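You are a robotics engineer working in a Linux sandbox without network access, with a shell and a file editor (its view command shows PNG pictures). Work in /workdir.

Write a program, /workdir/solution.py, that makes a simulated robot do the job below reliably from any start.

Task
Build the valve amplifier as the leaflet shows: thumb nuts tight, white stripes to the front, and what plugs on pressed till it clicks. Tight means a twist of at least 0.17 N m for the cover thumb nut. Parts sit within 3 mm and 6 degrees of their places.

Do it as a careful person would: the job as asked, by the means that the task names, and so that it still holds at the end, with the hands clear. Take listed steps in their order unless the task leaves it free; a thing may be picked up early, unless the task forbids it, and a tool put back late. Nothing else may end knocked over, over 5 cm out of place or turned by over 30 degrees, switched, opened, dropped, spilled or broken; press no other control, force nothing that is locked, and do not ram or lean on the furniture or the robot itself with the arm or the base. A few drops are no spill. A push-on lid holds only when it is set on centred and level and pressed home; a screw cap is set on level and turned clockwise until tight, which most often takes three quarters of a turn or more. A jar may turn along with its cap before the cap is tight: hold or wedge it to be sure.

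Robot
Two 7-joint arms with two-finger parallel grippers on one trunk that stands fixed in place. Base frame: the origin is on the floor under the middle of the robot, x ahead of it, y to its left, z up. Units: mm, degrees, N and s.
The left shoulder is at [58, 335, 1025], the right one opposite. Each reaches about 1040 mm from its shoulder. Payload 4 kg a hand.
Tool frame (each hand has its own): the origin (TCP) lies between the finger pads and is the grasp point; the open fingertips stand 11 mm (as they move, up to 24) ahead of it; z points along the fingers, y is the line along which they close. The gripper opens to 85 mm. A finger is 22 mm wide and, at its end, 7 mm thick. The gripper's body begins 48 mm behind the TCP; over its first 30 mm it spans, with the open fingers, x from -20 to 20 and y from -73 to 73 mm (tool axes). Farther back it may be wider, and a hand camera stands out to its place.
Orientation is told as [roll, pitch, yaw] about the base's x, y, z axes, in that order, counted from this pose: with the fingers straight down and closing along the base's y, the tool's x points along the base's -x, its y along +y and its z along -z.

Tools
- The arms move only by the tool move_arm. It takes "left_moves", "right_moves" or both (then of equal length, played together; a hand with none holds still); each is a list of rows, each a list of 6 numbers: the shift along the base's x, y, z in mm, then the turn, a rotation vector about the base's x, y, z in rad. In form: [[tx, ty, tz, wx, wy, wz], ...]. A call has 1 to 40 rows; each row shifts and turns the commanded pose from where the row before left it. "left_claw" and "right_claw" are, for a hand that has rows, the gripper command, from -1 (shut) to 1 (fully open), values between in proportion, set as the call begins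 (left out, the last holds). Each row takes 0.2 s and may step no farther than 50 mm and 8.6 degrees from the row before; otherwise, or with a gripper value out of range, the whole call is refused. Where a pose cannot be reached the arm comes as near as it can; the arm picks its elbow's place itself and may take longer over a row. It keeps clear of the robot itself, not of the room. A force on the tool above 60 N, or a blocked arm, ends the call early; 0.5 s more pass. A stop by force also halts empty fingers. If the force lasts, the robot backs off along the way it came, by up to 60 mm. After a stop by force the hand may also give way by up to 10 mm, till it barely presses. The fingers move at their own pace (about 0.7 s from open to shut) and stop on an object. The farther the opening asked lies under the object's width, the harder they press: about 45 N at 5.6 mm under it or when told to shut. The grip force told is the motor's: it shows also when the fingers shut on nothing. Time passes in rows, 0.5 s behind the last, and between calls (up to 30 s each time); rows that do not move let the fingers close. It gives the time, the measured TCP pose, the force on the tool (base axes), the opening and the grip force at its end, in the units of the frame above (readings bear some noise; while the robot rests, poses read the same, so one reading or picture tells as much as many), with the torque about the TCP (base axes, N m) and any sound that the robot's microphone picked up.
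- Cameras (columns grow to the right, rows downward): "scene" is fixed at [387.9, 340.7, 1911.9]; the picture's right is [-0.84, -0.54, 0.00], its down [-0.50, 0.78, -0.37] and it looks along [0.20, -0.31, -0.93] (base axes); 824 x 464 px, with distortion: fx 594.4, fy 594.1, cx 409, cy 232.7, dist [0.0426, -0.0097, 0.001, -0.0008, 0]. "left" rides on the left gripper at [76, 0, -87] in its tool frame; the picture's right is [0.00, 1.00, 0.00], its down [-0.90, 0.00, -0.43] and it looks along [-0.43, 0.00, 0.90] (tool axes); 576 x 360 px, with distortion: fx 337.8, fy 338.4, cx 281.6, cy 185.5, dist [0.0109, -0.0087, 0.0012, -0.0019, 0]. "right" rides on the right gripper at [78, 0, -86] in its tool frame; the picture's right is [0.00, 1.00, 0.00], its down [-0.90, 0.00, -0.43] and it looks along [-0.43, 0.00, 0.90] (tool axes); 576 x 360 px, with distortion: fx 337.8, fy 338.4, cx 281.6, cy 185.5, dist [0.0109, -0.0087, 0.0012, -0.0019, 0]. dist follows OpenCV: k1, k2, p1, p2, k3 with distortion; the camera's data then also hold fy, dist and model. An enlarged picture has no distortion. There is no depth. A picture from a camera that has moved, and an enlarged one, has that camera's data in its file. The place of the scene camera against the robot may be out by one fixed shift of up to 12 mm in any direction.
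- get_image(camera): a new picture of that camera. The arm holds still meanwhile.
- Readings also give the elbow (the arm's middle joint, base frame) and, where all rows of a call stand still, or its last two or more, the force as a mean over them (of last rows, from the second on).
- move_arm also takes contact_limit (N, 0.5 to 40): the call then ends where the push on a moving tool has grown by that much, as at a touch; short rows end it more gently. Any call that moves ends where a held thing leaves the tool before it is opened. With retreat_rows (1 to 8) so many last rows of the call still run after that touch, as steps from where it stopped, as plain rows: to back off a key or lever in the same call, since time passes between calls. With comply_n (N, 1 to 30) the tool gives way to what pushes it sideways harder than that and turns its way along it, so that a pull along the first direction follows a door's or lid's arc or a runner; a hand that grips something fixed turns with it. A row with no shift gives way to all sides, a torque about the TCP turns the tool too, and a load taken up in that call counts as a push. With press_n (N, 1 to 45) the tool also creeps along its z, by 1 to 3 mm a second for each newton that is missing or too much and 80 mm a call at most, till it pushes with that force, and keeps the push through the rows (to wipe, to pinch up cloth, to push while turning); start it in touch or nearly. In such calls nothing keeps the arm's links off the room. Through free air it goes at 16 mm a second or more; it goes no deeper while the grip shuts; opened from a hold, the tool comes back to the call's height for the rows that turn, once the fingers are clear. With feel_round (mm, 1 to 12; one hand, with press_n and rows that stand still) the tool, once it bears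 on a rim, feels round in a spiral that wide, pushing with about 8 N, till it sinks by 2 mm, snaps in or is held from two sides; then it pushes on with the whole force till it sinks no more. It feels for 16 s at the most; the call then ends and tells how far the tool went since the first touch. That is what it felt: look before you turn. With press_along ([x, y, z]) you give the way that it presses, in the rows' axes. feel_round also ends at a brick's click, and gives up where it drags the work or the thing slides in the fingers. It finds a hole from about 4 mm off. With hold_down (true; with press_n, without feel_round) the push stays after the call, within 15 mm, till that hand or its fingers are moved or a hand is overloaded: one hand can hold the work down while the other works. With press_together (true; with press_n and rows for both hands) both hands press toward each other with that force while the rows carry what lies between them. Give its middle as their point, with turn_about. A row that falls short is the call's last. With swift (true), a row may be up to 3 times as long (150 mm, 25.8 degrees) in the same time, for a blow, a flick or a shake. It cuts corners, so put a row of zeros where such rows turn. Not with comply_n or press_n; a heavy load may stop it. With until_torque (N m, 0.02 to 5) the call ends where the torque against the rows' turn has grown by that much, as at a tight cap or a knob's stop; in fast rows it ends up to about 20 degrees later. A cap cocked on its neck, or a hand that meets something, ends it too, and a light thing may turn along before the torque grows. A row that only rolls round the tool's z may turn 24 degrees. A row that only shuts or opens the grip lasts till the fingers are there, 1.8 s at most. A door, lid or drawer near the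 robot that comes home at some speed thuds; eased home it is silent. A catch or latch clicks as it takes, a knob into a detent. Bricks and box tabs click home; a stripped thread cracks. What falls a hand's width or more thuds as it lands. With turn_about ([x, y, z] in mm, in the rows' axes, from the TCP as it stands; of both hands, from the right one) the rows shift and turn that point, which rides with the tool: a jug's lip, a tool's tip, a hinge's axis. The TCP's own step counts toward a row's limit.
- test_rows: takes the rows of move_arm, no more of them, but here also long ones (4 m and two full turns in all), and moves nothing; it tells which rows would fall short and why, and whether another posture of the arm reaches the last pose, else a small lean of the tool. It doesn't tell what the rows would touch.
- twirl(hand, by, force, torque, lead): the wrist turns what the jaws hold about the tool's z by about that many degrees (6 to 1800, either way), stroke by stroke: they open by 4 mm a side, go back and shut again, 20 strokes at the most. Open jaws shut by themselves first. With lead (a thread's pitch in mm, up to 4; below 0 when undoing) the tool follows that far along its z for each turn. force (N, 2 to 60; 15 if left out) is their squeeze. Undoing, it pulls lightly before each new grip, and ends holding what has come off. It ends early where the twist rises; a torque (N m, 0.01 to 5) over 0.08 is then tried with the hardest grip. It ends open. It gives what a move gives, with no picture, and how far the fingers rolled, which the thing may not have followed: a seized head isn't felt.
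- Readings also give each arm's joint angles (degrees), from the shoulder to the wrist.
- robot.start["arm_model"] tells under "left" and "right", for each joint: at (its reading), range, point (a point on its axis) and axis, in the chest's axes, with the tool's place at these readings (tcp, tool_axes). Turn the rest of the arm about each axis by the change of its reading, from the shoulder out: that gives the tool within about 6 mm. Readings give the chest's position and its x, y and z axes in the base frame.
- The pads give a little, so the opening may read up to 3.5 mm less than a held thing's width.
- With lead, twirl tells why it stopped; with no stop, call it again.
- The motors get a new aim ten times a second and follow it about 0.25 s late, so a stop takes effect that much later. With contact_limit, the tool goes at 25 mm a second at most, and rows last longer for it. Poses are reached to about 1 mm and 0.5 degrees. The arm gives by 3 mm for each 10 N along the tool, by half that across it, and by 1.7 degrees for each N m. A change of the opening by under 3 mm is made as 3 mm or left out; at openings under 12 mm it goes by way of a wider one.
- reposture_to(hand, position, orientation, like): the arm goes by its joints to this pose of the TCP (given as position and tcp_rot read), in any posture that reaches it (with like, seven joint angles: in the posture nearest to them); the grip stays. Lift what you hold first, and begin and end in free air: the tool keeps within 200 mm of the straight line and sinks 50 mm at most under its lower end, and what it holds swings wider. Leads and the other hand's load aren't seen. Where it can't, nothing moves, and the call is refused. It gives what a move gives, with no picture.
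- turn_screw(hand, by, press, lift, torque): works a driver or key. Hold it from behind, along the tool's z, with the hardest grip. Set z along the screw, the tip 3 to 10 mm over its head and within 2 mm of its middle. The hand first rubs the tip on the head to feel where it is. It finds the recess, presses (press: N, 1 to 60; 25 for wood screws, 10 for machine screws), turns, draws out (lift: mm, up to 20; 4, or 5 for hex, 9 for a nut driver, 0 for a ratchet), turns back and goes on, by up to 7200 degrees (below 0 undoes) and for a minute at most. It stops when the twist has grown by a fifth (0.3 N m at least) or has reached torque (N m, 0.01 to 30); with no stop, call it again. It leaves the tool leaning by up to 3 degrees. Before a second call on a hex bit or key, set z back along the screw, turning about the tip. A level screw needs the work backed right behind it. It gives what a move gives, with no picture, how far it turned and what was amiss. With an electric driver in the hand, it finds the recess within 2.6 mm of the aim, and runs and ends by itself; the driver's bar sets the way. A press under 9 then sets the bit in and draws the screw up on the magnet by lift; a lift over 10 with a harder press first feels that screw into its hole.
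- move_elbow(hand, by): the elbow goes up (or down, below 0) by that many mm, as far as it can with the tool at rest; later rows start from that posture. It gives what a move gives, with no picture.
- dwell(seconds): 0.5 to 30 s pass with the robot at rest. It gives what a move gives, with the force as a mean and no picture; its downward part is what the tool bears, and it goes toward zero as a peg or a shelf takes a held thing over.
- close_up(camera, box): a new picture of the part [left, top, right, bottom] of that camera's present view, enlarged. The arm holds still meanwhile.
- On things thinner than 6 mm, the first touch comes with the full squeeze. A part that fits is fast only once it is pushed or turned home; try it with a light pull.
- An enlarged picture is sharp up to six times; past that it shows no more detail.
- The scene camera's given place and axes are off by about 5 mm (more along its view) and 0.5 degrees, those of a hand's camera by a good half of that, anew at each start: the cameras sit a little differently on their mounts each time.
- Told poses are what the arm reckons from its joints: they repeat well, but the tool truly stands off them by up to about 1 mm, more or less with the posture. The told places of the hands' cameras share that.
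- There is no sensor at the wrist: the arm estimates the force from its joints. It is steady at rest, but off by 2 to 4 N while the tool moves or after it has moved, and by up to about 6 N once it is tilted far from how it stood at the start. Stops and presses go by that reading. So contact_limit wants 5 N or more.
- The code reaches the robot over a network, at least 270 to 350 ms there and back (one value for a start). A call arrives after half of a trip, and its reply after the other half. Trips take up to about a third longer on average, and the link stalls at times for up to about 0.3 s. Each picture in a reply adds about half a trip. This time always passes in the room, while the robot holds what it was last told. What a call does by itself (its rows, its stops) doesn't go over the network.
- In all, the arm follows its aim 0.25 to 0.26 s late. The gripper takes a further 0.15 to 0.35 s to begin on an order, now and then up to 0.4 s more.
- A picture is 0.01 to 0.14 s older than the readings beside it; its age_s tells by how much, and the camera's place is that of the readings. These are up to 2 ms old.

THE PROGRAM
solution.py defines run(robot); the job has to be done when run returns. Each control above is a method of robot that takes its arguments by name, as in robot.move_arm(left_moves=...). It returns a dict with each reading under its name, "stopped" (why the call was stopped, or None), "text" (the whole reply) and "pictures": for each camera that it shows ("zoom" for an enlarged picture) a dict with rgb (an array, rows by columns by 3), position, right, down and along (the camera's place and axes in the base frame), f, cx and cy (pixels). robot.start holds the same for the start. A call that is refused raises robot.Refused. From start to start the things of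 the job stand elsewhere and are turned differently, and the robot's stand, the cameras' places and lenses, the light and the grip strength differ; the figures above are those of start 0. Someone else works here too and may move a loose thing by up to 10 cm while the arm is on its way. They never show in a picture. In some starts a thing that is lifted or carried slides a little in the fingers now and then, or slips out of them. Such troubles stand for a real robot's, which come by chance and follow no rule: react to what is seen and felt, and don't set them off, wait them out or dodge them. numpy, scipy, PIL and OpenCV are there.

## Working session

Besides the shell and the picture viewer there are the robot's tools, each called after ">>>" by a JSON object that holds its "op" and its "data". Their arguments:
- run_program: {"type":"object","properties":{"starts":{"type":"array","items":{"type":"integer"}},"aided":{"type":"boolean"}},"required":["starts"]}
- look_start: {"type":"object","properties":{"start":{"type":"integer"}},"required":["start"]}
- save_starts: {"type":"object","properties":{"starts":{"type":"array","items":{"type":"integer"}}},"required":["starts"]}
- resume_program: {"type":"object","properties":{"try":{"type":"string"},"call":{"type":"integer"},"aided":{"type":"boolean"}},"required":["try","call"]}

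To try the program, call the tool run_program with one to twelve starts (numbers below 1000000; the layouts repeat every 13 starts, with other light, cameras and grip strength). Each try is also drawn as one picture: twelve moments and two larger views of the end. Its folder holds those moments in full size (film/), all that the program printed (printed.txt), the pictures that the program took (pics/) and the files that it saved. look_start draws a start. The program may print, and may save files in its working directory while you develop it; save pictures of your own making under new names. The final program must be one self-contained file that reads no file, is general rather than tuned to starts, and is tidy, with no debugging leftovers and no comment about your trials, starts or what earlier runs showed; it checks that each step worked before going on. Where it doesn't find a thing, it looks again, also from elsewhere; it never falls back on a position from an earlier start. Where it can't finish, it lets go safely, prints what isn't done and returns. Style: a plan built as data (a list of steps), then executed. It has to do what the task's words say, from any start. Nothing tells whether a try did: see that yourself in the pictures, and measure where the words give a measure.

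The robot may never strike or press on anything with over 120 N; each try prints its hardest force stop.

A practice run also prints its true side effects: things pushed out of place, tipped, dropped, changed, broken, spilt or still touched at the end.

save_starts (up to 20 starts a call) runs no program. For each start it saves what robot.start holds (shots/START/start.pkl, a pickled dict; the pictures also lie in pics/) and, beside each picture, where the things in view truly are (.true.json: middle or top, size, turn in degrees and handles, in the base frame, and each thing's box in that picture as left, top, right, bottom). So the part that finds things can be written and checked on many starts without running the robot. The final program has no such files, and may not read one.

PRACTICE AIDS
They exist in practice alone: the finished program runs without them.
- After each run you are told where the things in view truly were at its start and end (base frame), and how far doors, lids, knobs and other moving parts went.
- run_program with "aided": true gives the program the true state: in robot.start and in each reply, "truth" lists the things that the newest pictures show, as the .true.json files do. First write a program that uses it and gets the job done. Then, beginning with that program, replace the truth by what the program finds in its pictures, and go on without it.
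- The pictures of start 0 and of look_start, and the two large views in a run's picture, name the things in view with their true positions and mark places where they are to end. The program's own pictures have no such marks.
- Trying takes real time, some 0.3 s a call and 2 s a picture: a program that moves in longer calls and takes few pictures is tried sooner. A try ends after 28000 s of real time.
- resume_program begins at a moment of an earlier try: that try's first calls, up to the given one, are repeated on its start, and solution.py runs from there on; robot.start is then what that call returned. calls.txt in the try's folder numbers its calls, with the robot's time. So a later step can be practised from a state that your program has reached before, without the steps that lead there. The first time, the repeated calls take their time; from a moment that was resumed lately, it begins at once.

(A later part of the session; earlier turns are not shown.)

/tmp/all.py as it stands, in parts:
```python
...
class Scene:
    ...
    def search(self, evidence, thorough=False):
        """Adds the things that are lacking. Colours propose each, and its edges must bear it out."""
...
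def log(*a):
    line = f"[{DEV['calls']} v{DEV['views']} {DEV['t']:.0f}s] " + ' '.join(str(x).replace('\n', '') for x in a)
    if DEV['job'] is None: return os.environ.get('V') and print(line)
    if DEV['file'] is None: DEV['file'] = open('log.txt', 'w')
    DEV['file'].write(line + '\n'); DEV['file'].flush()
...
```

```bash
cd /workdir && cat t97.py; awk -F'[][ ]' '$2>=76 && $2<=190' runs/033_start199/log.txt | grep -vE "review False|chassis 0" | cut -c1-200 | head -150
```

```text
import re,glob
for f in sorted(glob.glob('runs/02[17]*/log.txt')+glob.glob('runs/03*/log.txt')):
    rows=[];flag=''
    for l in open(f):
        if 'until_torque' in l and ' call ' in l: flag=('g' if "'swift': False" in l else '')+('T' if 'torque grew' in l else 'L' if 'left the tool' in l else '?')
        m=re.search(r'\] stroke (\S+) (\S+) (\S+)',l)
        if m: rows.append((m[1],m[2],m[3],flag)); flag=''
        if 'done: tighten' in l:
            k=next((i for i,r in enumerate(rows) if r[3] or float(r[2])>.25),len(rows))
            print(f[5:-8],len(rows),k,' '.join(f"{r[3]}{r[0]}:{r[2]}" for r in rows[k:][:9])); rows=[]
[76 v33 168s]     mv l 20 {'_claw': -0.06} at [758.4  97.3 928.7] err [-0.9 -1.6 -0.3] 0.7 F [ 1.6 -1.2 -0.3] Mz 0.14 w 40.3 q [20 49  3 56 -4 54  2] 
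[78 v34 170s]     mv l 1 {} at [759.   99.5 929.3] err [ 0.7 -0.2  0.1] 0.3 F [ 2.4 -0.7 -1.7] Mz 0.3 w 40.3 q [19 49  3 57 -4 52  3] 
[79 v34 172s]     mv l 4 {'limit': 9} at [758.3  99.3 890.3] err [ 0.  -0.5 -0.4] 0.3 F [ 1.1 -1.  -0.7] Mz 0.26 w 40.3 q [19 51  3 60 -4 47  3] 
[80 v34 174s]     mv l 3 {'swift': True} at [759.2  95.4 890.7] err [ 0.1 -0.2 -0. ] 0.4 F [ 1.4 -0.1  0.7] Mz 0.3 w 40.3 q [ 41  67  56  37 -33  76 -54] 
[81 v34 176s]     mv l 1 {'_claw': -1.0} at [759.3  95.3 890.8] err [ 0.2 -0.3  0.1] 0.5 F [ 0.7 -2.7  1.5] Mz 0.24 w 24.1 q [ 40  67  56  37 -32  76 -54] 
[82 v34 179s]     mv l 6 {'swift': True, 'orque': 0.55} at [761.3 101.3 890.3] err [ 0.2 -1.1  0.6] 0.6 F [ 3.8 -2.1  0.7] Mz 0.26 w 24.1 q [ -2  67 -47  37  24  72  53] 
[83 v34 180s]     mv l 1 {'_claw': -0.06} at [760.5 102.7 889.3] err [-0.6  0.3 -0.4] 0.4 F [ 1.  -0.2 -0.7] Mz 0.18 w 40.0 q [ -2  67 -47  38  24  72  53] 
[83 v34 180s] stroke 115 0.26 0.08
[84 v34 183s]     mv l 6 {'swift': True} at [759.3  94.9 891.3] err [ 0.2 -0.7  0.6] 0.3 F [ 2.5 -0.7  0.7] Mz 0.37 w 40.0 q [ 40  68  56  36 -32  77 -54] 
[85 v34 185s]     mv l 1 {'_claw': -1.0} at [759.2  95.2 890.6] err [ 0.1 -0.4 -0.1] 0.3 F [ 0.2 -2.9 -0.6] Mz 0.37 w 25.9 q [ 40  68  56  36 -32  77 -54] 
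[86 v34 188s]     mv l 6 {'swift': True, 'orque': 0.55} at [761.2 101.3 890.1] err [ 0.1 -1.1  0.4] 0.4 F [-0.2 -3.5 -0.6] Mz 0.39 w 25.9 q [ -2  67 -47  37  25  72  53] 
[87 v34 189s]     mv l 1 {'_claw': -0.06} at [760.6 102.6 890. ] err [-0.5  0.2  0.3] 0.4 F [ 1.4 -1.  -0.4] Mz 0.04 w 40.3 q [ -2  67 -47  38  25  71  53] 
[87 v34 189s] stroke 115 0.39 0.35
[88 v34 192s]     mv l 6 {'swift': True} at [758.7  94.7 890.3] err [-0.4 -0.9 -0.4] 0.2 F [ 2.6 -0.7 -0.8] Mz 0.43 w 40.3 q [ 40  68  56  36 -32  77 -54] 
[89 v34 194s]     mv l 1 {'_claw': -1.0} at [759.  95. 891.] err [-0.1 -0.6  0.3] 0.3 F [ 2.2 -2.  -1.6] Mz 0.26 w 24.4 q [ 40  67  56  36 -32  77 -54] 
[90 v34 197s]     mv l 12 {'swift': False, 'orque': 0.65} at [758.   97.7 890.8] err [-0.1 -1.   1.1] 0.4 F [ 3.5 -2.3  0.3] Mz 0.26 w 24.4 q [ 37  55  38  61 -32  52   1] 
[91 v34 198s]     mv l 1 {'_claw': -0.06} at [758.   98.3 889.7] err [-0.1 -0.4 -0. ] 0.4 F [ 2.  -1.4 -0.3] Mz 0.37 w 40.0 q [ 37  55  38  61 -32  52   1] 
[91 v34 198s] stroke 45 0.26 -0.11
[92 v34 200s]     mv l 3 {'swift': True} at [759.1  95.2 891. ] err [ 0.  -0.4  0.3] 0.6 F [ 1.2 -1.1 -0.2] Mz 0.52 w 40.0 q [ 41  68  57  37 -33  76 -54] 
[93 v34 202s]     mv l 1 {'_claw': -1.0} at [759.2  95.  891.5] err [ 0.1 -0.6  0.8] 0.5 F [ 1.7 -3.1 -2.8] Mz 0.34 w 24.4 q [ 41  68  57  37 -33  77 -54] 
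[94 v34 206s]     mv l 12 {'swift': False, 'orque': 0.65} at [758.2  97.9 891.5] err [ 0.1 -0.8  1.8] 0.5 F [ 1.5 -4.7  0.5] Mz 0.54 w 24.1 q [ 38  55  41  61 -35  52   2] 
[95 v34 207s]     mv l 1 {'_claw': -0.06} at [758.1  98.1 890.3] err [ 0.  -0.6  0.6] 0.3 F [ 2.   0.6 -2. ] Mz 0.07 w 40.0 q [ 38  55  41  60 -35  53   2] 
[95 v34 207s] stroke 45 0.54 0.47
[96 v34 209s]     mv l 3 {'swift': True} at [760.   96.2 890.9] err [0.9 0.6 0.2] 0.4 F [ 2.6 -1.1 -0.1] Mz 0.53 w 40.0 q [ 41  69  61  36 -37  78 -53] 
[97 v34 211s]     mv l 1 {'_claw': -1.0} at [759.5  95.4 891.1] err [ 0.4 -0.2  0.4] 0.3 F [ 2.6 -1.6 -1.7] Mz 0.5 w 24.1 q [ 41  68  61  36 -37  78 -53] 
[98 v34 214s]     mv l 12 {'swift': False, 'orque': 0.65} at [758.7  97.8 890.9] err [ 0.6 -0.9  1.2] 0.5 F [ 4.7 -4.2  0.3] Mz 0.3 w 24.1 q [ 40  56  45  61 -39  54   4] 
[99 v34 216s]     mv l 1 {'_claw': -0.06} at [758.2  99.4 889.6] err [ 0.1  0.7 -0.1] 0.5 F [ 2.3 -1.5  0.1] Mz 0.34 w 40.0 q [ 40  56  45  61 -40  54   5] 
[99 v34 216s] stroke 45 0.3 -0.04
[100 v34 218s]     mv l 3 {'swift': True} at [759.8  96.4 890.8] err [0.7 0.8 0.1] 0.4 F [ 1.7 -1.8 -0.1] Mz 0.24 w 40.0 q [ 42  69  65  37 -41  78 -52] 
[101 v34 220s]     mv l 1 {'_claw': -1.0} at [760.   95.9 890.8] err [0.9 0.3 0.1] 0.4 F [ 1.8 -1.7 -1.3] Mz 0.43 w 24.1 q [ 42  69  65  36 -41  78 -52] 
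[102 v34 223s]     mv l 12 {'swift': False, 'orque': 0.65} at [759.4  97.9 890.4] err [ 1.3 -0.8  0.7] 0.6 F [ 2.7 -3.5  1.3] Mz 0.32 w 24.1 q [ 41  58  50  61 -44  55   7] 
[103 v34 225s]     mv l 1 {'_claw': -0.06} at [758.4  98.9 889.9] err [0.3 0.2 0.2] 0.6 F [ 2.1 -0.3 -2.5] Mz 0.17 w 40.0 q [ 41  57  50  61 -44  55   7] 
[103 v34 225s] stroke 45 0.32 0.15
[104 v34 227s]     mv l 3 {'swift': True} at [759.3  95.9 891.3] err [0.2 0.3 0.6] 0.5 F [ 0.9 -2.3 -1.6] Mz 0.3 w 40.0 q [ 42  70  66  36 -42  79 -52] 
[105 v34 228s]     mv l 1 {'_claw': -1.0} at [759.8  95.6 891.2] err [ 0.7 -0.   0.5] 0.3 F [ 3.5 -1.7 -1.7] Mz 0.36 w 24.1 q [ 42  70  66  36 -42  79 -52] 
[106 v34 231s]     mv l 6 {'swift': True, 'orque': 0.55} at [761.4 100.5 890.7] err [ 0.3 -1.9  1. ] 0.5 F [ 3.3 -4.6 -0.2] Mz 0.31 w 24.1 q [  0  65 -35  38  13  70  57] 
[107 v34 233s]     mv l 1 {'_claw': -0.06} at [761.5 103.5 889.8] err [0.4 1.1 0.1] 0.4 F [ 0.9  1.6 -1.9] Mz 0.2 w 40.0 q [  0  65 -35  38  13  70  57] 
[107 v34 233s] stroke 115 0.31 0.11
[108 v34 236s]     mv l 6 {'swift': True} at [759.9  95.5 891.4] err [ 0.8 -0.1  0.7] 0.5 F [-0.1 -1.7 -1.3] Mz 0.23 w 40.0 q [ 42  70  66  37 -42  79 -51] 
[109 v34 237s]     mv l 1 {'_claw': -1.0} at [760.2  95.8 891.4] err [1.1 0.2 0.7] 0.5 F [ 2.1 -2.6  1.1] Mz 0.32 w 25.9 q [ 42  70  66  37 -42  78 -51] 
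[110 v34 240s]     mv l 6 {'swift': True, 'orque': 0.55} at [761.3 100.1 891.2] err [ 0.2 -2.3  1.5] 0.6 F [ 1.8 -6.   0.9] Mz 0.17 w 25.9 q [  0  65 -36  37  13  71  57] 
[111 v34 242s]     mv l 1 {'_claw': -0.06} at [761.3 103.9 889.3] err [ 0.2  1.5 -0.4] 0.3 F [ 3.3 -0.5 -1. ] Mz -0.11 w 40.3 q [  0  65 -36  37  13  71  57] 
[111 v34 242s] stroke 115 0.17 0.28
[112 v34 245s]     mv l 6 {'swift': True} at [759.5  95.8 890.2] err [ 0.4  0.2 -0.5] 0.4 F [ 0.7 -2.3 -1.6] Mz 0.41 w 40.3 q [ 42  70  66  36 -42  79 -52] 
[113 v34 247s]     mv l 1 {'_claw': -1.0} at [760.3  95.6 890.8] err [ 1.2 -0.   0.1] 0.5 F [ 2.7 -2.3  1.8] Mz 0.28 w 24.4 q [ 42  70  66  36 -42  79 -52] 
[114 v34 250s]     mv l 12 {'swift': False, 'orque': 0.65} at [759.6  97.9 890.7] err [ 1.5 -0.8  1. ] 0.6 F [ 4.2 -4.2  3.3] Mz 0.31 w 24.4 q [ 41  58  51  61 -45  56   7] 
[115 v34 252s]     mv l 1 {'_claw': -0.06} at [758.7  99.4 890. ] err [0.6 0.7 0.3] 0.4 F [ 1.8 -1.7 -0.3] Mz 0.2 w 40.0 q [ 41  58  51  61 -45  56   7] 
[115 v34 252s] stroke 45 0.31 0.11
[116 v34 254s]     mv l 3 {'swift': True} at [760.   96.5 891.4] err [0.9 0.9 0.7] 0.4 F [ 0.5 -2.6 -3.2] Mz 0.36 w 40.0 q [ 42  70  66  36 -42  79 -51] 
[117 v34 256s]     mv l 1 {'_claw': -1.0} at [760.3  96.2 890.9] err [1.2 0.6 0.2] 0.5 F [ 3.1 -2.8 -0.4] Mz 0.2 w 24.1 q [ 42  70  66  37 -42  79 -51] 
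[118 v34 259s]     mv l 12 {'swift': False, 'orque': 0.65} at [759.5  97.7 890.8] err [ 1.4 -1.   1.1] 0.7 F [ 7.3 -5.2 -0.1] Mz 0.29 w 24.1 q [ 42  58  53  61 -48  57   8] 
[119 v34 261s]     mv l 1 {'_claw': -0.06} at [759.4  97.7 890.6] err [ 1.3 -1.   0.9] 0.7 F [ 1.1 -1.2 -0.4] Mz 0.16 w 40.0 q [ 42  59  54  61 -47  56   8] 
[119 v34 261s] stroke 45 0.29 0.13
[120 v34 263s]     mv l 3 {'swift': True} at [759.8  97.3 890.4] err [ 0.7  1.7 -0.3] 0.3 F [ 1.1 -0.7 -0.9] Mz 0.21 w 40.0 q [ 42  70  68  37 -44  79 -51] 
[121 v34 265s]     mv l 1 {'_claw': -1.0} at [760.4  96.3 891. ] err [1.3 0.7 0.3] 0.5 F [ 3.9 -2.1 -0.8] Mz 0.09 w 24.1 q [ 42  70  68  37 -44  79 -51] 
[122 v34 268s]     mv l 6 {'swift': True, 'orque': 0.55} at [761.3  99.9 890.6] err [ 0.2 -2.5  0.9] 0.4 F [ 3.6 -5.3 -0.8] Mz 0.25 w 24.1 q [  2  64 -32  37  10  70  58] 
[123 v34 270s]     mv l 1 {'_claw': -0.06} at [761.3  99.8 890.6] err [ 0.2 -2.6  0.9] 0.6 F [ 1.6 -1.8 -1.3] Mz 0.17 w 40.0 q [  2  64 -32  37  10  71  58] 
[123 v34 270s] stroke 115 0.25 0.08
[124 v34 274s]     mv l 6 {'swift': True} at [759.8  96.4 891.9] err [0.7 0.8 1.2] 0.3 F [ 1.6 -1.7 -0.5] Mz 0.34 w 40.0 q [ 42  70  69  36 -45  80 -51] 
[125 v34 276s]     mv l 1 {'_claw': -1.0} at [760.1  96.  892. ] err [1.  0.4 1.3] 0.3 F [ 3.3 -2.4 -1.3] Mz 0.45 w 25.9 q [ 42  70  69  36 -45  80 -51] 
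[126 v34 279s]     mv l 6 {'swift': True, 'orque': 0.55} at [761.3 100.3 891.8] err [ 0.2 -2.1  2.1] 0.6 F [ 1.6 -3.7 -0.8] Mz 0.09 w 25.9 q [  1  64 -32  37  10  71  58] 
[127 v34 281s]     mv l 1 {'_claw': -0.06} at [762.4 103.1 889.2] err [ 1.3  0.7 -0.5] 0.4 F [ 0.8 -0.1 -0.2] Mz 0.03 w 40.3 q [  1  64 -32  37  10  71  58] 
[127 v34 281s] stroke 115 0.09 0.06
[128 v34 284s]     mv l 6 {'swift': True} at [759.9  96.9 890.5] err [ 0.8  1.3 -0.2] 0.3 F [ 1.2  0.2 -2. ] Mz 0.19 w 40.3 q [ 42  70  69  36 -44  80 -51] 
[129 v34 286s]     mv l 1 {'_claw': -1.0} at [760.7  96.4 890.7] err [ 1.6  0.8 -0. ] 0.3 F [ 0.9 -1.9 -1.9] Mz 0.3 w 24.4 q [ 42  70  69  36 -44  80 -51] 
[130 v34 289s]     mv l 6 {'swift': True, 'orque': 0.55} at [761.4  99.5 890.4] err [ 0.3 -2.9  0.7] 0.6 F [ 2.2 -4.8 -0.5] Mz 0.09 w 24.1 q [  1  64 -33  37  10  71  58] 
[131 v34 290s]     mv l 1 {'_claw': -0.06} at [762.2 103.3 890. ] err [1.1 0.9 0.3] 0.4 F [ 1.1 -0.8 -2.5] Mz 0.24 w 40.0 q [  1  64 -33  38  10  70  58] 
[131 v34 290s] stroke 115 0.09 -0.15
[132 v34 293s]     mv l 6 {'swift': True} at [760.3  96.3 891.1] err [1.2 0.7 0.4] 0.2 F [ 0.4 -0.6 -0.5] Mz 0.21 w 40.0 q [ 42  70  68  36 -44  80 -51] 
[133 v34 295s]     mv l 1 {'_claw': -1.0} at [760.4  96.3 891.1] err [1.3 0.7 0.4] 0.3 F [ 0.8 -1.2 -0.7] Mz 0.26 w 25.9 q [ 42  70  68  36 -44  80 -51] 
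[134 v34 298s]     mv l 6 {'swift': True, 'orque': 0.55} at [761.5  99.8 890.8] err [ 0.4 -2.6  1.1] 0.8 F [ 1.6 -4.3  0.7] Mz 0.23 w 25.9 q [  1  64 -34  37  11  70  58] 
[135 v34 299s]     mv l 1 {'_claw': -0.06} at [762.1 103.6 889.3] err [ 1.   1.2 -0.4] 0.3 F [ 2.3 -0.2 -0.5] Mz 0.07 w 40.3 q [  1  65 -33  37  11  71  58] 
[135 v34 299s] stroke 115 0.23 0.16
[136 v34 303s]     mv l 6 {'swift': True} at [760.1  95.7 890.8] err [1.  0.1 0.1] 0.1 F [ 1.  -0.2 -0.8] Mz 0.18 w 40.3 q [ 42  70  67  36 -43  80 -51] 
[137 v34 304s]     mv l 1 {'_claw': -1.0} at [759.9  96.1 891. ] err [0.8 0.5 0.3] 0.1 F [ 0.9 -0.7 -1.5] Mz 0.16 w 25.2 q [ 42  70  67  36 -43  80 -51] 
[138 v34 308s]     mv l 6 {'swift': True, 'orque': 0.55} at [761.5 100.  890.6] err [ 0.4 -2.4  0.9] 0.6 F [-0.1 -3.8 -0.2] Mz 0.28 w 24.1 q [  1  65 -34  37  12  71  57] 
[139 v34 309s]     mv l 1 {'_claw': -0.06} at [761.6 103.2 889.4] err [ 0.5  0.8 -0.3] 0.2 F [ 2.3  1.5 -1.5] Mz -0.07 w 40.0 q [  1  65 -34  37  12  71  57] 
[139 v34 309s] stroke 115 0.28 0.35
[140 v34 312s]     mv l 6 {'swift': True} at [760.4  96.5 890.6] err [ 1.3  0.9 -0.1] 0.1 F [ 3.5 -1.5  1.4] Mz 0.38 w 40.0 q [ 42  70  67  35 -43  80 -52] 
[141 v34 314s]     mv l 1 {'_claw': -1.0} at [760.6  96.4 891.1] err [1.5 0.8 0.4] 0.1 F [ 3.6 -1.5  1.9] Mz 0.33 w 25.9 q [ 42  70  67  35 -43  80 -51] 
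[142 v34 317s]     mv l 12 {'swift': False, 'orque': 0.65} at [759.8  97.9 890.9] err [ 1.7 -0.8  1.2] 0.6 F [ 5.5 -1.4  0.4] Mz 0.16 w 25.9 q [ 42  58  52  61 -47  56   8] 
[143 v34 319s]     mv l 1 {'_claw': -0.06} at [759.4  99.2 890. ] err [1.3 0.5 0.3] 0.2 F [ 2.9 -0.8 -0.1] Mz 0.25 w 40.3 q [ 42  58  52  60 -46  57   8] 
[143 v34 319s] stroke 45 0.16 -0.09
[144 v34 321s]     mv l 3 {'swift': True} at [760.5  97.3 890.3] err [ 1.4  1.7 -0.4] 0.6 F [ 1.  -0.1 -0.9] Mz 0.28 w 40.3 q [ 42  70  68  37 -44  79 -51] 
[145 v34 322s]     mv l 1 {'_claw': -1.0} at [760.4  96.4 891.8] err [1.3 0.8 1.1] 0.6 F [ 1.9 -0.2 -0.9] Mz 0.24 w 25.9 q [ 42  70  68  36 -44  79 -51] 
[146 v34 326s]     mv l 12 {'swift': False, 'orque': 0.65} at [760.   97.9 891.6] err [ 1.9 -0.8  1.9] 0.6 F [ 3.3 -3.3  3.1] Mz 0.35 w 25.9 q [ 42  59  55  61 -49  58   9] 
[147 v34 327s]     mv l 1 {'_claw': -0.06} at [759.2  99.5 890. ] err [1.1 0.8 0.3] 0.3 F [ 2.2 -1.6 -2.3] Mz 0.37 w 40.3 q [ 42  59  55  60 -49  58   9] 
[147 v34 327s] stroke 45 0.35 -0.02
[148 v34 329s]     mv l 3 {'swift': True} at [760.4  97.3 890.5] err [ 1.3  1.7 -0.2] 0.3 F [ 1.9 -0.8 -2.1] Mz 0.23 w 40.3 q [ 42  70  70  36 -45  80 -51] 
[149 v34 331s]     mv l 1 {'_claw': -1.0} at [760.8  96.5 890.8] err [1.7 0.9 0.1] 0.3 F [ 0.5 -1.7 -0.8] Mz 0.24 w 25.9 q [ 42  70  70  36 -45  80 -50] 
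[150 v34 334s]     mv l 6 {'swift': True, 'orque': 0.55} at [761.6  99.6 890.3] err [ 0.5 -2.8  0.6] 0.7 F [ 0.5 -4.7  0.5] Mz 0.16 w 25.9 q [  2  64 -30  38   8  70  59] 
[151 v34 336s]     mv l 1 {'_claw': -0.06} at [762.4 103.7 889.8] err [1.3 1.3 0.1] 0.4 F [ 1.  -1.4 -2.7] Mz 0.03 w 40.3 q [  2  64 -30  37   8  71  59] 
[151 v34 336s] stroke 115 0.16 0.13
[152 v34 338s]     mv l 6 {'swift': True} at [760.3  96.8 890.4] err [ 1.2  1.2 -0.3] 0.2 F [ 2.7 -3.1 -1.2] Mz 0.47 w 40.3 q [ 42  70  68  36 -44  80 -51] 
[153 v34 340s]     mv l 1 {'_claw': -1.0} at [760.   96.3 890.7] err [ 0.9  0.7 -0. ] 0.3 F [ 1.4 -4.8  0.1] Mz 0.49 w 24.8 q [ 42  70  68  36 -44  80 -51] 
[154 v34 343s]     mv l 6 {'swift': True, 'orque': 0.55} at [761.4  99.7 890.4] err [ 0.3 -2.7  0.7] 0.6 F [ 1.7 -3.7 -0.5] Mz 0.02 w 24.1 q [  1  64 -33  38  11  70  58] 
[155 v34 344s]     mv l 1 {'_claw': -0.06} at [762.2 103.5 889.3] err [ 1.1  1.1 -0.4] 0.2 F [ 2.7 -0.6 -0.8] Mz 0.01 w 40.0 q [  1  64 -33  37  11  71  58] 
[155 v34 344s] stroke 115 0.02 0.01
[156 v34 348s]     mv l 6 {'swift': True} at [760.2  96.3 890.6] err [ 1.1  0.7 -0.1] 0.1 F [ 3.2 -1.3  0.1] Mz 0.36 w 40.0 q [ 42  70  68  35 -44  80 -51] 
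[157 v34 349s]     mv l 1 {'_claw': -1.0} at [760.4  96.5 891.2] err [1.3 0.9 0.5] 0.1 F [ 3.1 -1.4  0.3] Mz 0.29 w 25.9 q [ 42  70  68  36 -44  80 -51] 
[158 v34 352s]     mv l 6 {'swift': True, 'orque': 0.55} at [761.5 100.2 890.8] err [ 0.4 -2.2  1.1] 0.7 F [-0.6 -3.  -0.5] Mz 0.2 w 25.9 q [  1  64 -34  38  12  70  58] 
[159 v34 354s]     mv l 1 {'_claw': -0.06} at [762.3 103.8 889.7] err [ 1.2  1.4 -0. ] 0.5 F [ 3.3  1.2 -1.1] Mz 0.04 w 40.3 q [  1  65 -34  37  11  71  58] 
[159 v34 354s] stroke 115 0.2 0.16
[160 v34 357s]     mv l 6 {'swift': True} at [760.3  96.3 890.5] err [ 1.2  0.7 -0.2] 0.4 F [-0.1 -3.2 -0.6] Mz 0.19 w 40.3 q [ 42  70  68  36 -43  79 -51] 
[161 v34 359s]     mv l 1 {'_claw': -1.0} at [760.4  96.3 891. ] err [1.3 0.7 0.3] 0.4 F [ 1.  -2.9 -0.1] Mz 0.2 w 24.8 q [ 42  70  68  36 -43  79 -51] 
[162 v34 362s]     mv l 6 {'swift': True, 'orque': 0.55} at [761.6  99.4 890.7] err [ 0.5 -3.   1. ] 0.9 F [ 1.  -2.9 -1.9] Mz 0.12 w 24.1 q [  1  65 -34  37  12  71  58] 
[163 v34 363s]     mv l 1 {'_claw': -0.06} at [762.3 103.5 889.5] err [ 1.2  1.1 -0.2] 0.3 F [-0.4 -0.2 -1.2] Mz 0.25 w 40.0 q [  1  65 -34  37  12  71  58] 
[163 v34 363s] stroke 115 0.12 -0.13
[164 v34 366s]     mv l 6 {'swift': True} at [760.   95.3 891.1] err [ 0.9 -0.3  0.4] 0.2 F [ 0.6  0.4 -1.4] Mz 0.24 w 40.0 q [ 42  70  67  36 -43  80 -51] 
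[165 v34 368s]     mv l 1 {'_claw': -1.0} at [760.8  96.6 891.1] err [1.7 1.  0.4] 0.2 F [ 1.4 -1.7 -2.4] Mz 0.35 w 25.9 q [ 42  70  67  36 -43  80 -51] 
[166 v34 371s]     mv l 6 {'swift': True, 'orque': 0.55} at [761.3  99.8 890.5] err [ 0.2 -2.6  0.8] 0.8 F [ 0.1 -4.7  0.8] Mz 0.31 w 25.9 q [  1  65 -35  38  12  70  57] 
[167 v34 373s]     mv l 1 {'_claw': -0.06} at [762.4 103.7 889.1] err [ 1.3  1.3 -0.6] 0.4 F [ 1.9 -0.4 -0.3] Mz -0.02 w 40.3 q [  1  65 -34  37  12  71  57] 
[167 v34 373s] stroke 115 0.31 0.33
[168 v34 376s]     mv l 6 {'swift': True} at [760.   96.2 890.1] err [ 0.9  0.6 -0.6] 0.4 F [ 2.4 -1.6  0.1] Mz 0.5 w 40.3 q [ 42  70  67  37 -43  79 -51] 
[169 v34 377s]     mv l 1 {'_claw': -1.0} at [760.   96.4 891.7] err [0.9 0.8 1. ] 0.4 F [ 3.2 -1.9  0.9] Mz 0.49 w 24.8 q [ 42  70  67  37 -43  79 -51] 
[170 v34 381s]     mv l 12 {'swift': False, 'orque': 0.65} at [759.9  97.9 891.5] err [ 1.8 -0.8  1.8] 0.5 F [ 4.2 -4.9  3.4] Mz 0.41 w 24.1 q [ 41  58  51  60 -45  56   7] 
[171 v34 382s]     mv l 1 {'_claw': -0.06} at [758.9 100.1 889.7] err [ 0.8  1.4 -0. ] 0.5 F [-0.3 -1.5 -2.1] Mz 0.23 w 40.0 q [ 41  58  51  61 -45  56   7] 
[171 v34 382s] stroke 45 0.41 0.18
[172 v34 384s]     mv l 3 {'swift': True} at [760.4  97.  890.5] err [ 1.3  1.4 -0.2] 0.5 F [ 1.4 -2.8 -0.1] Mz 0.42 w 40.0 q [ 42  70  68  37 -43  79 -51] 
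[173 v34 387s]     mv l 1 {'_claw': -1.0} at [760.4  96.5 891. ] err [1.3 0.9 0.3] 0.7 F [ 4.6 -3.4 -0.8] Mz 0.45 w 24.1 q [ 42  70  67  37 -43  79 -51] 
[174 v34 390s]     mv l 12 {'swift': False, 'orque': 0.65} at [759.7  98.  890.8] err [ 1.6 -0.7  1.1] 0.7 F [ 6.  -3.9 -1.5] Mz 0.33 w 24.1 q [ 42  58  53  61 -47  56   8] 
[175 v34 392s]     mv l 1 {'_claw': -0.06} at [759.7  98.  890.6] err [ 1.6 -0.7  0.9] 0.7 F [ 3.1 -1.7 -1.8] Mz 0.41 w 40.0 q [ 42  58  52  61 -47  56   8] 
[175 v34 392s] stroke 45 0.33 -0.08
[176 v34 395s]     mv l 3 {'swift': True} at [760.   97.4 892.1] err [0.9 1.8 1.4] 0.4 F [ 1.  -1.9  0. ] Mz 0.37 w 40.0 q [ 42  70  68  36 -43  79 -51] 
[177 v34 396s]     mv l 1 {'_claw': -1.0} at [759.8  95.8 892.1] err [0.7 0.2 1.4] 0.4 F [ 2.5 -2.3  0.3] Mz 0.15 w 24.1 q [ 42  70  68  36 -43  79 -51] 
[178 v34 399s]     mv l 6 {'swift': True, 'orque': 0.55} at [761.2 100.5 891.7] err [ 0.1 -1.9  2. ] 0.7 F [ 2.  -4.8 -0.2] Mz 0.16 w 24.1 q [  1  64 -33  37  10  71  58] 
[179 v34 401s]     mv l 1 {'_claw': -0.06} at [762.9 103.8 889.1] err [ 1.8  1.4 -0.6] 0.3 F [ 2.2  0.8 -0.9] Mz 0.05 w 40.0 q [  1  65 -32  36  10  71  58] 
[179 v34 401s] stroke 115 0.16 0.11
[180 v34 404s]     mv l 6 {'swift': True} at [760.4  96.6 891.3] err [1.3 1.  0.6] 0.5 F [ 0.4 -1.9 -0.3] Mz 0.41 w 40.0 q [ 42  70  68  37 -44  79 -51] 
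[181 v34 406s]     mv l 1 {'_claw': -1.0} at [760.6  96.7 891.2] err [1.5 1.1 0.5] 0.4 F [ 1.2 -2.9  0.7] Mz 0.41 w 25.9 q [ 42  70  68  37 -44  79 -51] 
[182 v34 409s]   call move_arm {'swift': True, 'until_torque': 0.55} stopped in row 6 (left hand): the torque grew by the amount asked; the commanded pose is now the measured one [] [5.7, -0.2, -1.7] 
[182 v34 409s]     mv l 6 {'swift': True, 'orque': 0.55} at [761.3  98.4 890.9] err [ 0.2 -4.   1.2] 28.9 F [ 5.7 -0.2 -1.7] Mz -0.15 w 24.1 q [10 53 -9 56 -5 51 33] 
[183 v34 410s]     mv l 3 {} at [761.   98.9 891. ] err [ 1.5 -2.7  1.3] 1.5 F [ 8.5 -5.4 -1.2] Mz 0.53 w 24.4 q [  9  54 -11  54  -4  54  37] 
[184 v34 412s]     mv l 1 {'_claw': -0.06} at [761.1  98.9 890.9] err [ 1.6 -2.7  1.2] 1.4 F [ 2.9  0.  -1.4] Mz 0.12 w 40.3 q [  9  54 -11  54  -5  54  37] 
[184 v34 412s] stroke 91 0.53 0.41
[185 v34 415s]     mv l 5 {'swift': True} at [757.7  97.3 890.3] err [-1.4  1.7 -0.4] 1.1 F [ 2.3 -2.8 -3.4] Mz 0.34 w 40.3 q [ 41  68  60  36 -37  78 -54] 
[186 v34 417s]     mv l 1 {'_claw': -1.0} at [759.2  95.7 890.8] err [0.1 0.1 0.1] 1.3 F [ 5.4 -4.1 -0.8] Mz 0.49 w 24.4 q [ 41  68  60  36 -37  78 -54] 
[187 v34 421s]     mv l 12 {'swift': False, 'orque': 0.65} at [757.3  98.3 890.1] err [-0.8 -0.4  0.4] 1.7 F [ 2.8 -4.3 -2.1] Mz 0.74 w 24.1 q [ 40  57  46  60 -39  55   3] 
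[188 v34 422s]     mv l 1 {'_claw': -0.06} at [756.6 100.1 889.9] err [-1.5  1.4  0.2] 1.1 F [ 0.9 -1.9 -1.4] Mz 0.4 w 40.0 q [ 39  56  45  60 -39  55   4] 
[188 v34 422s] stroke 45 0.74 0.34
[189 v34 424s]     mv l 2 {} at [757.4 100.6 929.9] err [-0.7  1.9  0.2] 1.1 F [ 0.4  0.3 -1.5] Mz 0.13 w 40.0 q [ 38  54  46  56 -37  60   2] 
[189 v34 424s] PRINT done: tighten thumb nut 1
[189 v34 424s] == done; next: put on thumb nut 2 cpu 83 real 1252
[189 v34 424s] plan thumb nut [ 691.7 -301.6  768.4] 0 right 7.8 margin 9.0 w 25 tilts 20 20 to [ 762.6 -137.6  860.6] 0 True
[190 v34 429s]     mv l 18 {} at [ 389.   420.9 1169.4] err [-1.   0.9 -0.6] 1.0 F [ 4.2 -0.8 -1.3] Mz -0.05 w 40.0 q [ 32  -2  87 101 -42  92 -73] 
```

```bash
cd /workdir && cat > t103.py <<'EOF'
import re,glob,numpy as np
for f in sorted(glob.glob('runs/02[17]*/log.txt')+glob.glob('runs/03*/log.txt')):
    rows=[];flag=''
    for l in open(f):
        if 'until_torque' in l and ' call ' in l: flag=('g' if "'swift': False" in l else '')+('T' if 'torque grew' in l else 'L' if 'left the tool' in l else '?')
        m=re.search(r'\] stroke (\S+) (\S+) (\S+)',l)
        if m: rows.append((int(m[1]),float(m[2]),float(m[3]),flag)); flag=''
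        if 'done: tighten' in l and rows:
            cum=np.cumsum([r[0] for r in rows]); loose=[r[2] for r,c in zip(rows,cum) if c<1650]
            k=next((i for i,r in enumerate(rows) if r[3]),None)
            print(f[5:-8],len(rows),'total',cum[-1],'firstT',None if k is None else cum[k],'loose mean %.2f sd %.2f max %.2f'%(np.mean(loose),np.std(loose),np.max(loose)),' '.join(f"{r[3]}{r[0]}:{r[2]}" for r in rows[-4:])); rows=[]
EOF
python3 t103.py | cut -c1-170
cp solution.py /tmp/sol_dev.py
cat > solution.py <<'EOF'
import numpy as np
def run(robot):
    r = robot.dwell(seconds=3); print(r['text']); print(list(r))
    for name, call in (('dwell3', lambda: robot.dwell(seconds=3)), ('dwell.5', lambda: robot.dwell(seconds=0.5)), ('rows1', lambda: robot.move_arm(left_moves=[[0]*6])), ('rows10', lambda: robot.move_arm(left_moves=[[0]*6]*10))):
        rs = [call() for _ in range(14)]
        print(name, np.std([r['left_wrist_torque'] for r in rs], 0).round(3), np.std([r['left_force'] for r in rs], 0).round(2), [r['left_wrist_torque'][2] for r in rs])
    print(rs[-1]['text'])
EOF
```

```text
021_start143 15 total 2168 firstT 2157 loose mean 0.00 sd 0.04 max 0.03 155:-0.02 155:0.05 T142:0.51 T11:0.41
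021_start143 9 total 2267 firstT 2228 loose mean -0.02 sd 0.07 max 0.05 295:0.05 295:0.01 T163:0.6 T39:0.6
021_start144 21 total 2284 firstT 2252 loose mean 0.01 sd 0.11 max 0.17 115:0.08 115:-0.11 T67:0.42 T32:0.45
021_start144 18 total 2241 firstT 2199 loose mean 0.01 sd 0.05 max 0.08 135:-0.04 135:-0.02 T39:0.4 T42:0.48
021_start145 17 total 2066 firstT 2066 loose mean 0.03 sd 0.08 max 0.17 125:-0.02 125:0.15 125:0.31 T66:0.51
021_start145 17 total 2198 firstT 2198 loose mean -0.03 sd 0.05 max 0.08 135:-0.03 135:0.0 135:0.27 T38:0.69
021_start146 18 total 2259 firstT 2206 loose mean -0.02 sd 0.10 max 0.13 135:-0.04 135:0.11 T46:0.46 T53:0.42
021_start146 19 total 2219 firstT 2190 loose mean 0.01 sd 0.04 max 0.11 125:0.02 125:0.24 T65:0.34 T29:0.38
021_start147 21 total 2300 firstT 2264 loose mean 0.00 sd 0.09 max 0.15 115:-0.02 115:0.03 T79:0.67 T36:0.58
021_start147 18 total 2230 firstT 2195 loose mean -0.05 sd 0.09 max 0.15 135:0.02 135:0.09 T35:0.61 T35:0.52
021_start148 20 total 2190 firstT 2045 loose mean 0.02 sd 0.06 max 0.17 T45:0.68 L130:-0.03 T8:0.5 T7:0.65
021_start148 17 total 2184 firstT 2184 loose mean -0.00 sd 0.07 max 0.06 135:-0.01 135:0.05 135:0.31 T24:0.54
021_start149 19 total 2255 firstT 2206 loose mean 0.01 sd 0.10 max 0.16 125:0.03 125:0.06 T81:0.37 T49:0.27
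021_start149 18 total 2235 firstT 2197 loose mean 0.03 sd 0.08 max 0.16 135:0.05 135:0.19 T37:0.41 T38:0.55
027_start149 19 total 2206 firstT 2185 loose mean 0.00 sd 0.07 max 0.15 125:0.04 125:-0.03 T60:0.51 gT21:0.42
027_start149 17 total 2187 firstT 2187 loose mean 0.02 sd 0.10 max 0.25 135:0.04 135:0.08 135:0.47 gT27:0.55
027_start150 18 total 2157 firstT 2157 loose mean -0.02 sd 0.12 max 0.22 125:0.24 125:0.0 125:0.58 gT32:0.79
027_start150 20 total 2299 firstT 2193 loose mean -0.01 sd 0.08 max 0.11 T33:0.41 gT35:0.25 T35:0.38 gT36:0.33
027_start164 9 total 2243 firstT 2238 loose mean -0.03 sd 0.03 max 0.01 295:-0.03 295:0.02 T173:0.36 gT5:0.55
027_start164 9 total 2267 firstT 2231 loose mean 0.04 sd 0.03 max 0.10 295:0.11 295:-0.04 T166:0.53 gT36:0.58
027_start165 20 total 2251 firstT 2231 loose mean 0.01 sd 0.09 max 0.17 125:0.04 L106:0.09 T11:0.48 gT9:0.64
027_start165 18 total 2212 firstT 2183 loose mean 0.06 sd 0.07 max 0.19 135:0.26 45:0.0 T113:0.42 gT29:0.37
027_start166 21 total 2335 firstT 2304 loose mean 0.00 sd 0.09 max 0.11 115:0.09 115:-0.11 T119:0.7 gT31:0.69
027_start166 9 total 2211 firstT 2204 loose mean 0.00 sd 0.02 max 0.03 295:-0.05 295:0.08 T139:0.36 gT7:0.45
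027_start167 18 total 2119 firstT 2080 loose mean 0.02 sd 0.12 max 0.20 125:0.14 125:-0.17 T80:0.36 gT39:0.68
027_start167 17 total 2178 firstT 2178 loose mean 0.01 sd 0.04 max 0.09 135:-0.03 135:0.01 135:0.46 gT18:0.42
027_start168 18 total 2323 firstT 2323 loose mean 0.05 sd 0.10 max 0.20 135:-0.02 135:0.22 135:0.36 gT28:0.56
027_start168 18 total 2120 firstT 2082 loose mean -0.00 sd 0.08 max 0.17 125:0.16 125:0.09 T82:0.47 gT38:0.76
031_start169 15 total 2174 firstT 2160 loose mean -0.01 sd 0.03 max 0.02 155:0.0 155:-0.06 T145:0.36 gT14:0.59
031_start169 11 total 2312 firstT 2233 loose mean -0.09 sd 0.14 max 0.06 T168:0.54 gT7:0.23 T34:0.53 gT38:0.59
031_start170 19 total 2226 firstT 2178 loose mean 0.00 sd 0.09 max 0.13 125:-0.03 125:0.1 T53:0.31 gT48:0.62
031_start170 18 total 2218 firstT 2185 loose mean -0.02 sd 0.09 max 0.12 135:0.01 135:0.2 T25:0.3 gT33:0.66
031_start171 19 total 2284 firstT 2284 loose mean 0.02 sd 0.10 max 0.19 125:0.07 125:-0.17 125:0.68 gT34:0.27
031_start171 18 total 2235 firstT 2196 loose mean -0.01 sd 0.09 max 0.11 135:0.09 135:0.13 T36:0.31 gT39:0.52
031_start172 18 total 2218 firstT 2188 loose mean -0.01 sd 0.06 max 0.12 135:-0.03 135:0.21 T28:0.43 gT30:0.75
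031_start172 18 total 2056 firstT 2047 loose mean -0.02 sd 0.10 max 0.11 125:-0.16 125:0.02 T47:0.32 gT9:0.62
031_start173 18 total 2073 firstT 2057 loose mean -0.02 sd 0.10 max 0.11 125:-0.02 125:-0.01 T57:0.46 gT16:0.57
031_start173 18 total 2220 firstT 2211 loose mean 0.03 sd 0.06 max 0.13 135:-0.04 135:-0.01 T51:0.37 gT9:0.34
031_start174 22 total 2533 firstT 2213 loose mean 0.09 sd 0.09 max 0.25 gT25:-0.12 125:0.19 125:0.52 45:0.28
031_start174 18 total 2211 firstT 2183 loose mean 0.02 sd 0.08 max 0.15 135:-0.11 135:0.06 T23:0.43 gT28:0.47
031_start177 9 total 2228 firstT 2213 loose mean 0.01 sd 0.03 max 0.05 295:0.08 295:-0.02 T148:0.73 gT15:0.7
031_start177 11 total 2257 firstT 2237 loose mean 0.01 sd 0.02 max 0.03 T172:0.43 gT5:0.2 T9:0.29 gT6:0.39
032_start183 35 total 3382 firstT 2030 loose mean -0.01 sd 0.10 max 0.19 L86:-0.15 L121:0.01 T28:0.43 gT30:0.82
032_start183 17 total 2179 firstT 2179 loose mean 0.01 sd 0.11 max 0.17 135:-0.13 135:-0.03 135:0.38 gT19:0.48
032_start185 18 total 2230 firstT 2218 loose mean -0.01 sd 0.06 max 0.09 135:-0.01 135:0.03 T58:0.53 gT12:0.49
032_start185 19 total 2127 firstT 2067 loose mean -0.01 sd 0.10 max 0.16 125:0.08 T67:0.24 T30:0.5 gT30:0.5
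032_start188 18 total 2056 firstT 2048 loose mean 0.04 sd 0.07 max 0.16 125:0.03 125:-0.02 T48:0.37 gT8:0.53
032_start188 18 total 2230 firstT 1895 loose mean -0.01 sd 0.03 max 0.04 135:0.04 135:0.15 T30:0.32 gT35:0.49
032_start189 18 total 2078 firstT 2059 loose mean 0.01 sd 0.07 max 0.15 125:0.01 125:0.08 T59:0.28 gT19:0.34
032_start189 17 total 2193 firstT 2193 loose mean -0.04 sd 0.10 max 0.19 135:0.02 135:0.05 135:0.29 gT33:0.49
032_start190 10 total 2260 firstT 2237 loose mean -0.00 sd 0.05 max 0.04 295:-0.1 T172:0.25 T17:0.44 gT6:0.65
032_start190 9 total 2233 firstT 2214 loose mean -0.01 sd 0.04 max 0.06 295:-0.04 295:0.03 T149:0.32 gT19:0.32
032_start192 24 total 2364 firstT 2338 loose mean 0.01 sd 0.07 max 0.19 105:0.16 105:-0.11 T28:0.51 gT26:0.38
032_start192 9 total 2211 firstT 2204 loose mean -0.01 sd 0.01 max 0.01 295:-0.03 295:-0.02 T139:0.48 gT7:0.5
032_start194 17 total 2184 firstT 2184 loose mean 0.06 sd 0.10 max 0.25 135:0.03 135:0.15 135:0.26 gT24:0.63
032_start194 18 total 2087 firstT 2064 loose mean -0.02 sd 0.09 max 0.16 125:-0.21 125:0.19 T64:0.46 gT23:0.73
033_start195 15 total 2202 firstT 2173 loose mean 0.02 sd 0.05 max 0.13 155:0.02 155:0.03 T158:0.62 gT29:0.42
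033_start195 9 total 2272 firstT 2234 loose mean 0.04 sd 0.03 max 0.08 295:-0.02 295:0.11 T169:0.56 gT38:0.61
033_start196 18 total 2128 firstT 2082 loose mean 0.04 sd 0.12 max 0.24 125:-0.08 125:0.05 T82:0.43 gT46:0.69
033_start196 18 total 2255 firstT 2231 loose mean -0.03 sd 0.07 max 0.06 135:0.02 135:0.22 T71:0.56 gT24:0.36
033_start197 18 total 2129 firstT 2109 loose mean 0.00 sd 0.10 max 0.16 125:-0.03 125:0.11 T109:0.37 gT20:0.48
033_start197 17 total 2187 firstT 2187 loose mean 0.06 sd 0.11 max 0.24 135:0.18 135:-0.06 135:0.26 gT27:0.59
033_start198 18 total 2249 firstT 2204 loose mean -0.00 sd 0.03 max 0.05 135:0.07 135:-0.06 T44:0.5 45:0.51
033_start198 20 total 2251 firstT 2129 loose mean 0.01 sd 0.03 max 0.06 T129:0.34 45:0.23 gT32:0.55 45:0.38
033_start199 27 total 2311 firstT 2266 loose mean 0.11 sd 0.16 max 0.47 45:-0.08 115:0.11 T91:0.41 45:0.34
033_start199 17 total 2198 firstT 2198 loose mean 0.07 sd 0.06 max 0.13 135:-0.01 135:-0.03 135:0.35 gT38:0.67
033_start200 18 total 2162 firstT 2162 loose mean 0.01 sd 0.08 max 0.13 125:-0.01 125:-0.09 125:0.53 gT37:0.58
033_start200 18 total 2215 firstT 2204 loose mean -0.01 sd 0.11 max 0.15 135:-0.21 135:0.03 T44:0.57 gT11:0.51
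033_start201 18 total 2076 firstT 2058 loose mean -0.01 sd 0.09 max 0.12 125:0.06 125:-0.06 T58:0.4 gT18:0.52
033_start201 17 total 2181 firstT 2181 loose mean 0.03 sd 0.09 max 0.22 135:-0.11 135:0.02 135:0.48 gT21:0.63
```

>>> {"op": "run_program", "data": {"starts": [199], "aided": true}}

```text
start 199: the program ran to its end; ended at 135 s after 57 calls; force stops 0; side effects: none; picture: runs/034_start199/film.png
truly, at the start (base frame, mm): amplifier chassis middle [700.0, -20.0, 816.0], turned -90.0 degrees; transformer cover middle [802.0, -250.0, 785.0], turned -70.0 degrees; transformer cover middle [810.0, -445.0, 780.0], turned 10.0 degrees; rectifier valve middle [735.0, 335.0, 815.0], turned -65.0 degrees; power valve middle [575.0, 265.0, 808.0], turned -120.0 degrees; power valve middle [655.0, 335.0, 808.0], turned -80.0 degrees; power valve middle [655.0, 195.0, 808.0], turned -50.0 degrees; power valve middle [735.0, 265.0, 808.0], turned -105.0 degrees; driver valve middle [575.0, 195.0, 798.0], turned -125.0 degrees; driver valve middle [655.0, 265.0, 798.0], turned -70.0 degrees; filter capacitor middle [735.0, 195.0, 799.0], turned -60.0 degrees; filter capacitor middle [575.0, 335.0, 799.0], turned -115.0 degrees; cover thumb nut middle [690.0, -235.0, 768.0], turned -90.0 degrees; cover thumb nut middle [690.0, -303.0, 768.0], turned -90.0 degrees; fuse carrier middle [784.0, -332.0, 770.0], turned -14.0 degrees; pointer knob middle [725.0, -210.0, 770.0], turned 8.0 degrees
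truly, at the end (base frame, mm): amplifier chassis middle [700.0, -20.0, 816.0], turned -90.0 degrees; transformer cover middle [802.0, -250.0, 785.0], turned -70.0 degrees; transformer cover middle [810.0, -445.0, 780.0], turned 10.0 degrees; rectifier valve middle [735.0, 335.0, 815.0], turned -65.0 degrees; power valve middle [575.0, 265.0, 808.0], turned -120.0 degrees; power valve middle [655.0, 335.0, 808.0], turned -80.0 degrees; power valve middle [655.0, 195.0, 808.0], turned -50.0 degrees; power valve middle [735.0, 265.0, 808.0], turned -105.0 degrees; driver valve middle [575.0, 195.0, 798.0], turned -125.0 degrees; driver valve middle [655.0, 265.0, 798.0], turned -70.0 degrees; filter capacitor middle [735.0, 195.0, 799.0], turned -60.0 degrees; filter capacitor middle [575.0, 335.0, 799.0], turned -115.0 degrees; cover thumb nut middle [690.0, -235.0, 768.0], turned -90.0 degrees; cover thumb nut middle [690.0, -303.0, 768.0], turned -90.0 degrees; fuse carrier middle [784.0, -332.0, 770.0], turned -14.0 degrees; pointer knob middle [725.0, -210.0, 770.0], turned 8.0 degrees
time: 3.7
left_position: [443.3, 121.9, 1099.9]
left_tcp_rot: [0.0, 0.0, 0.0]
left_force: [1.1, 1.4, -0.2]
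left_mean force: [1.03, 1.4, -0.16]
left_wrist_torque: [-0.15, 0.18, -0.01]
left_width: 85.1
left_grasp_force: 0.0
left_joint angles: [9.3, 19.2, -28.2, 75.6, 9.0, 87.3, 143.5]
left_elbow: [195.1, 314.0, 1423.0]
right_position: [423.9, -179.7, 1113.7]
right_tcp_rot: [0.1, -0.1, -0.1]
right_force: [0.1, 0.0, -0.1]
right_mean force: [0.07, -0.02, -0.1]
right_wrist_torque: [0.01, 0.01, -0.01]
right_width: 85.1
right_grasp_force: 0.0
right_joint angles: [-15.9, 17.2, -52.8, 80.6, 13.6, 88.7, 143.9]
right_elbow: [173.0, -370.0, 1428.0]
chest position: [-0.1, 0.1, 1024.7]
chest axes: [[1.0, 0.0, 0.0], [0.0, 1.0, 0.0], [0.0, 0.0, 1.0]]
['stopped', 'text', 'time', 'left_position', 'left_tcp_rot', 'left_force', 'left_mean force', 'left_wrist_torque', 'left_width', 'left_grasp_force', 'left_joint angles', 'left_elbow', 'right_position', 'right_tcp_rot', 'right_force', 'right_mean force', 'right_wrist_torque', 'right_width', 'right_grasp_force', 'right_joint angles', 'right_elbow', 'chest position', 'chest axes', 'truth', 'pictures']
dwell3 [0.014 0.02  0.01 ] [0.07 0.08 0.06] [-0.02, 0.0, 0.01, 0.01, -0.01, 0.0, 0.02, 0.0, 0.01, 0.01, 0.01, 0.01, 0.01, 0.02]
dwell.5 [0.013 0.013 0.013] [0.06 0.05 0.06] [-0.02, 0.02, 0.03, 0.01, 0.0, 0.01, 0.01, 0.02, 0.03, 0.01, 0.0, 0.01, -0.01, 0.01]
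rows1 [0.008 0.013 0.008] [0.05 0.06 0.05] [0.01, -0.01, 0.01, 0.02, 0.0, 0.0, 0.01, 0.01, 0.0, 0.01, 0.0, 0.02, 0.0, 0.0]
rows10 [0.013 0.013 0.01 ] [0.08 0.05 0.05] [0.01, -0.01, 0.02, 0.0, 0.01, 0.02, 0.03, 0.01, 0.02, 0.0, 0.02, 0.01, 0.0, 0.01]
time: 134.3
left_position: [443.3, 121.9, 1099.9]
left_tcp_rot: [0.0, 0.0, 0.0]
left_force: [1.2, 1.5, -0.2]
left_mean force: [1.21, 1.53, -0.26]
left_wrist_torque: [-0.16, 0.24, 0.01]
left_width: 85.1
left_grasp_force: 0.0
left_joint angles: [9.3, 19.2, -28.2, 75.6, 9.0, 87.3, 143.5]
left_elbow: [195.1, 314.0, 1423.0]
right_position: [423.9, -179.7, 1113.6]
right_tcp_rot: [0.1, -0.1, -0.1]
right_force: [0.0, 0.2, 0.3]
right_mean force: [-0.08, 0.14, 0.23]
right_wrist_torque: [-0.03, -0.02, 0.0]
right_width: 85.1
right_grasp_force: 0.0
right_joint angles: [-15.9, 17.2, -52.8, 80.6, 13.6, 88.7, 143.9]
right_elbow: [173.0, -370.0, 1428.0]
left joints allow a turn about the tool's z of: [70.0, -340.0]
chest position: [-0.1, 0.1, 1024.7]
chest axes: [[1.0, 0.0, 0.0], [0.0, 1.0, 0.0], [0.0, 0.0, 1.0]]
```

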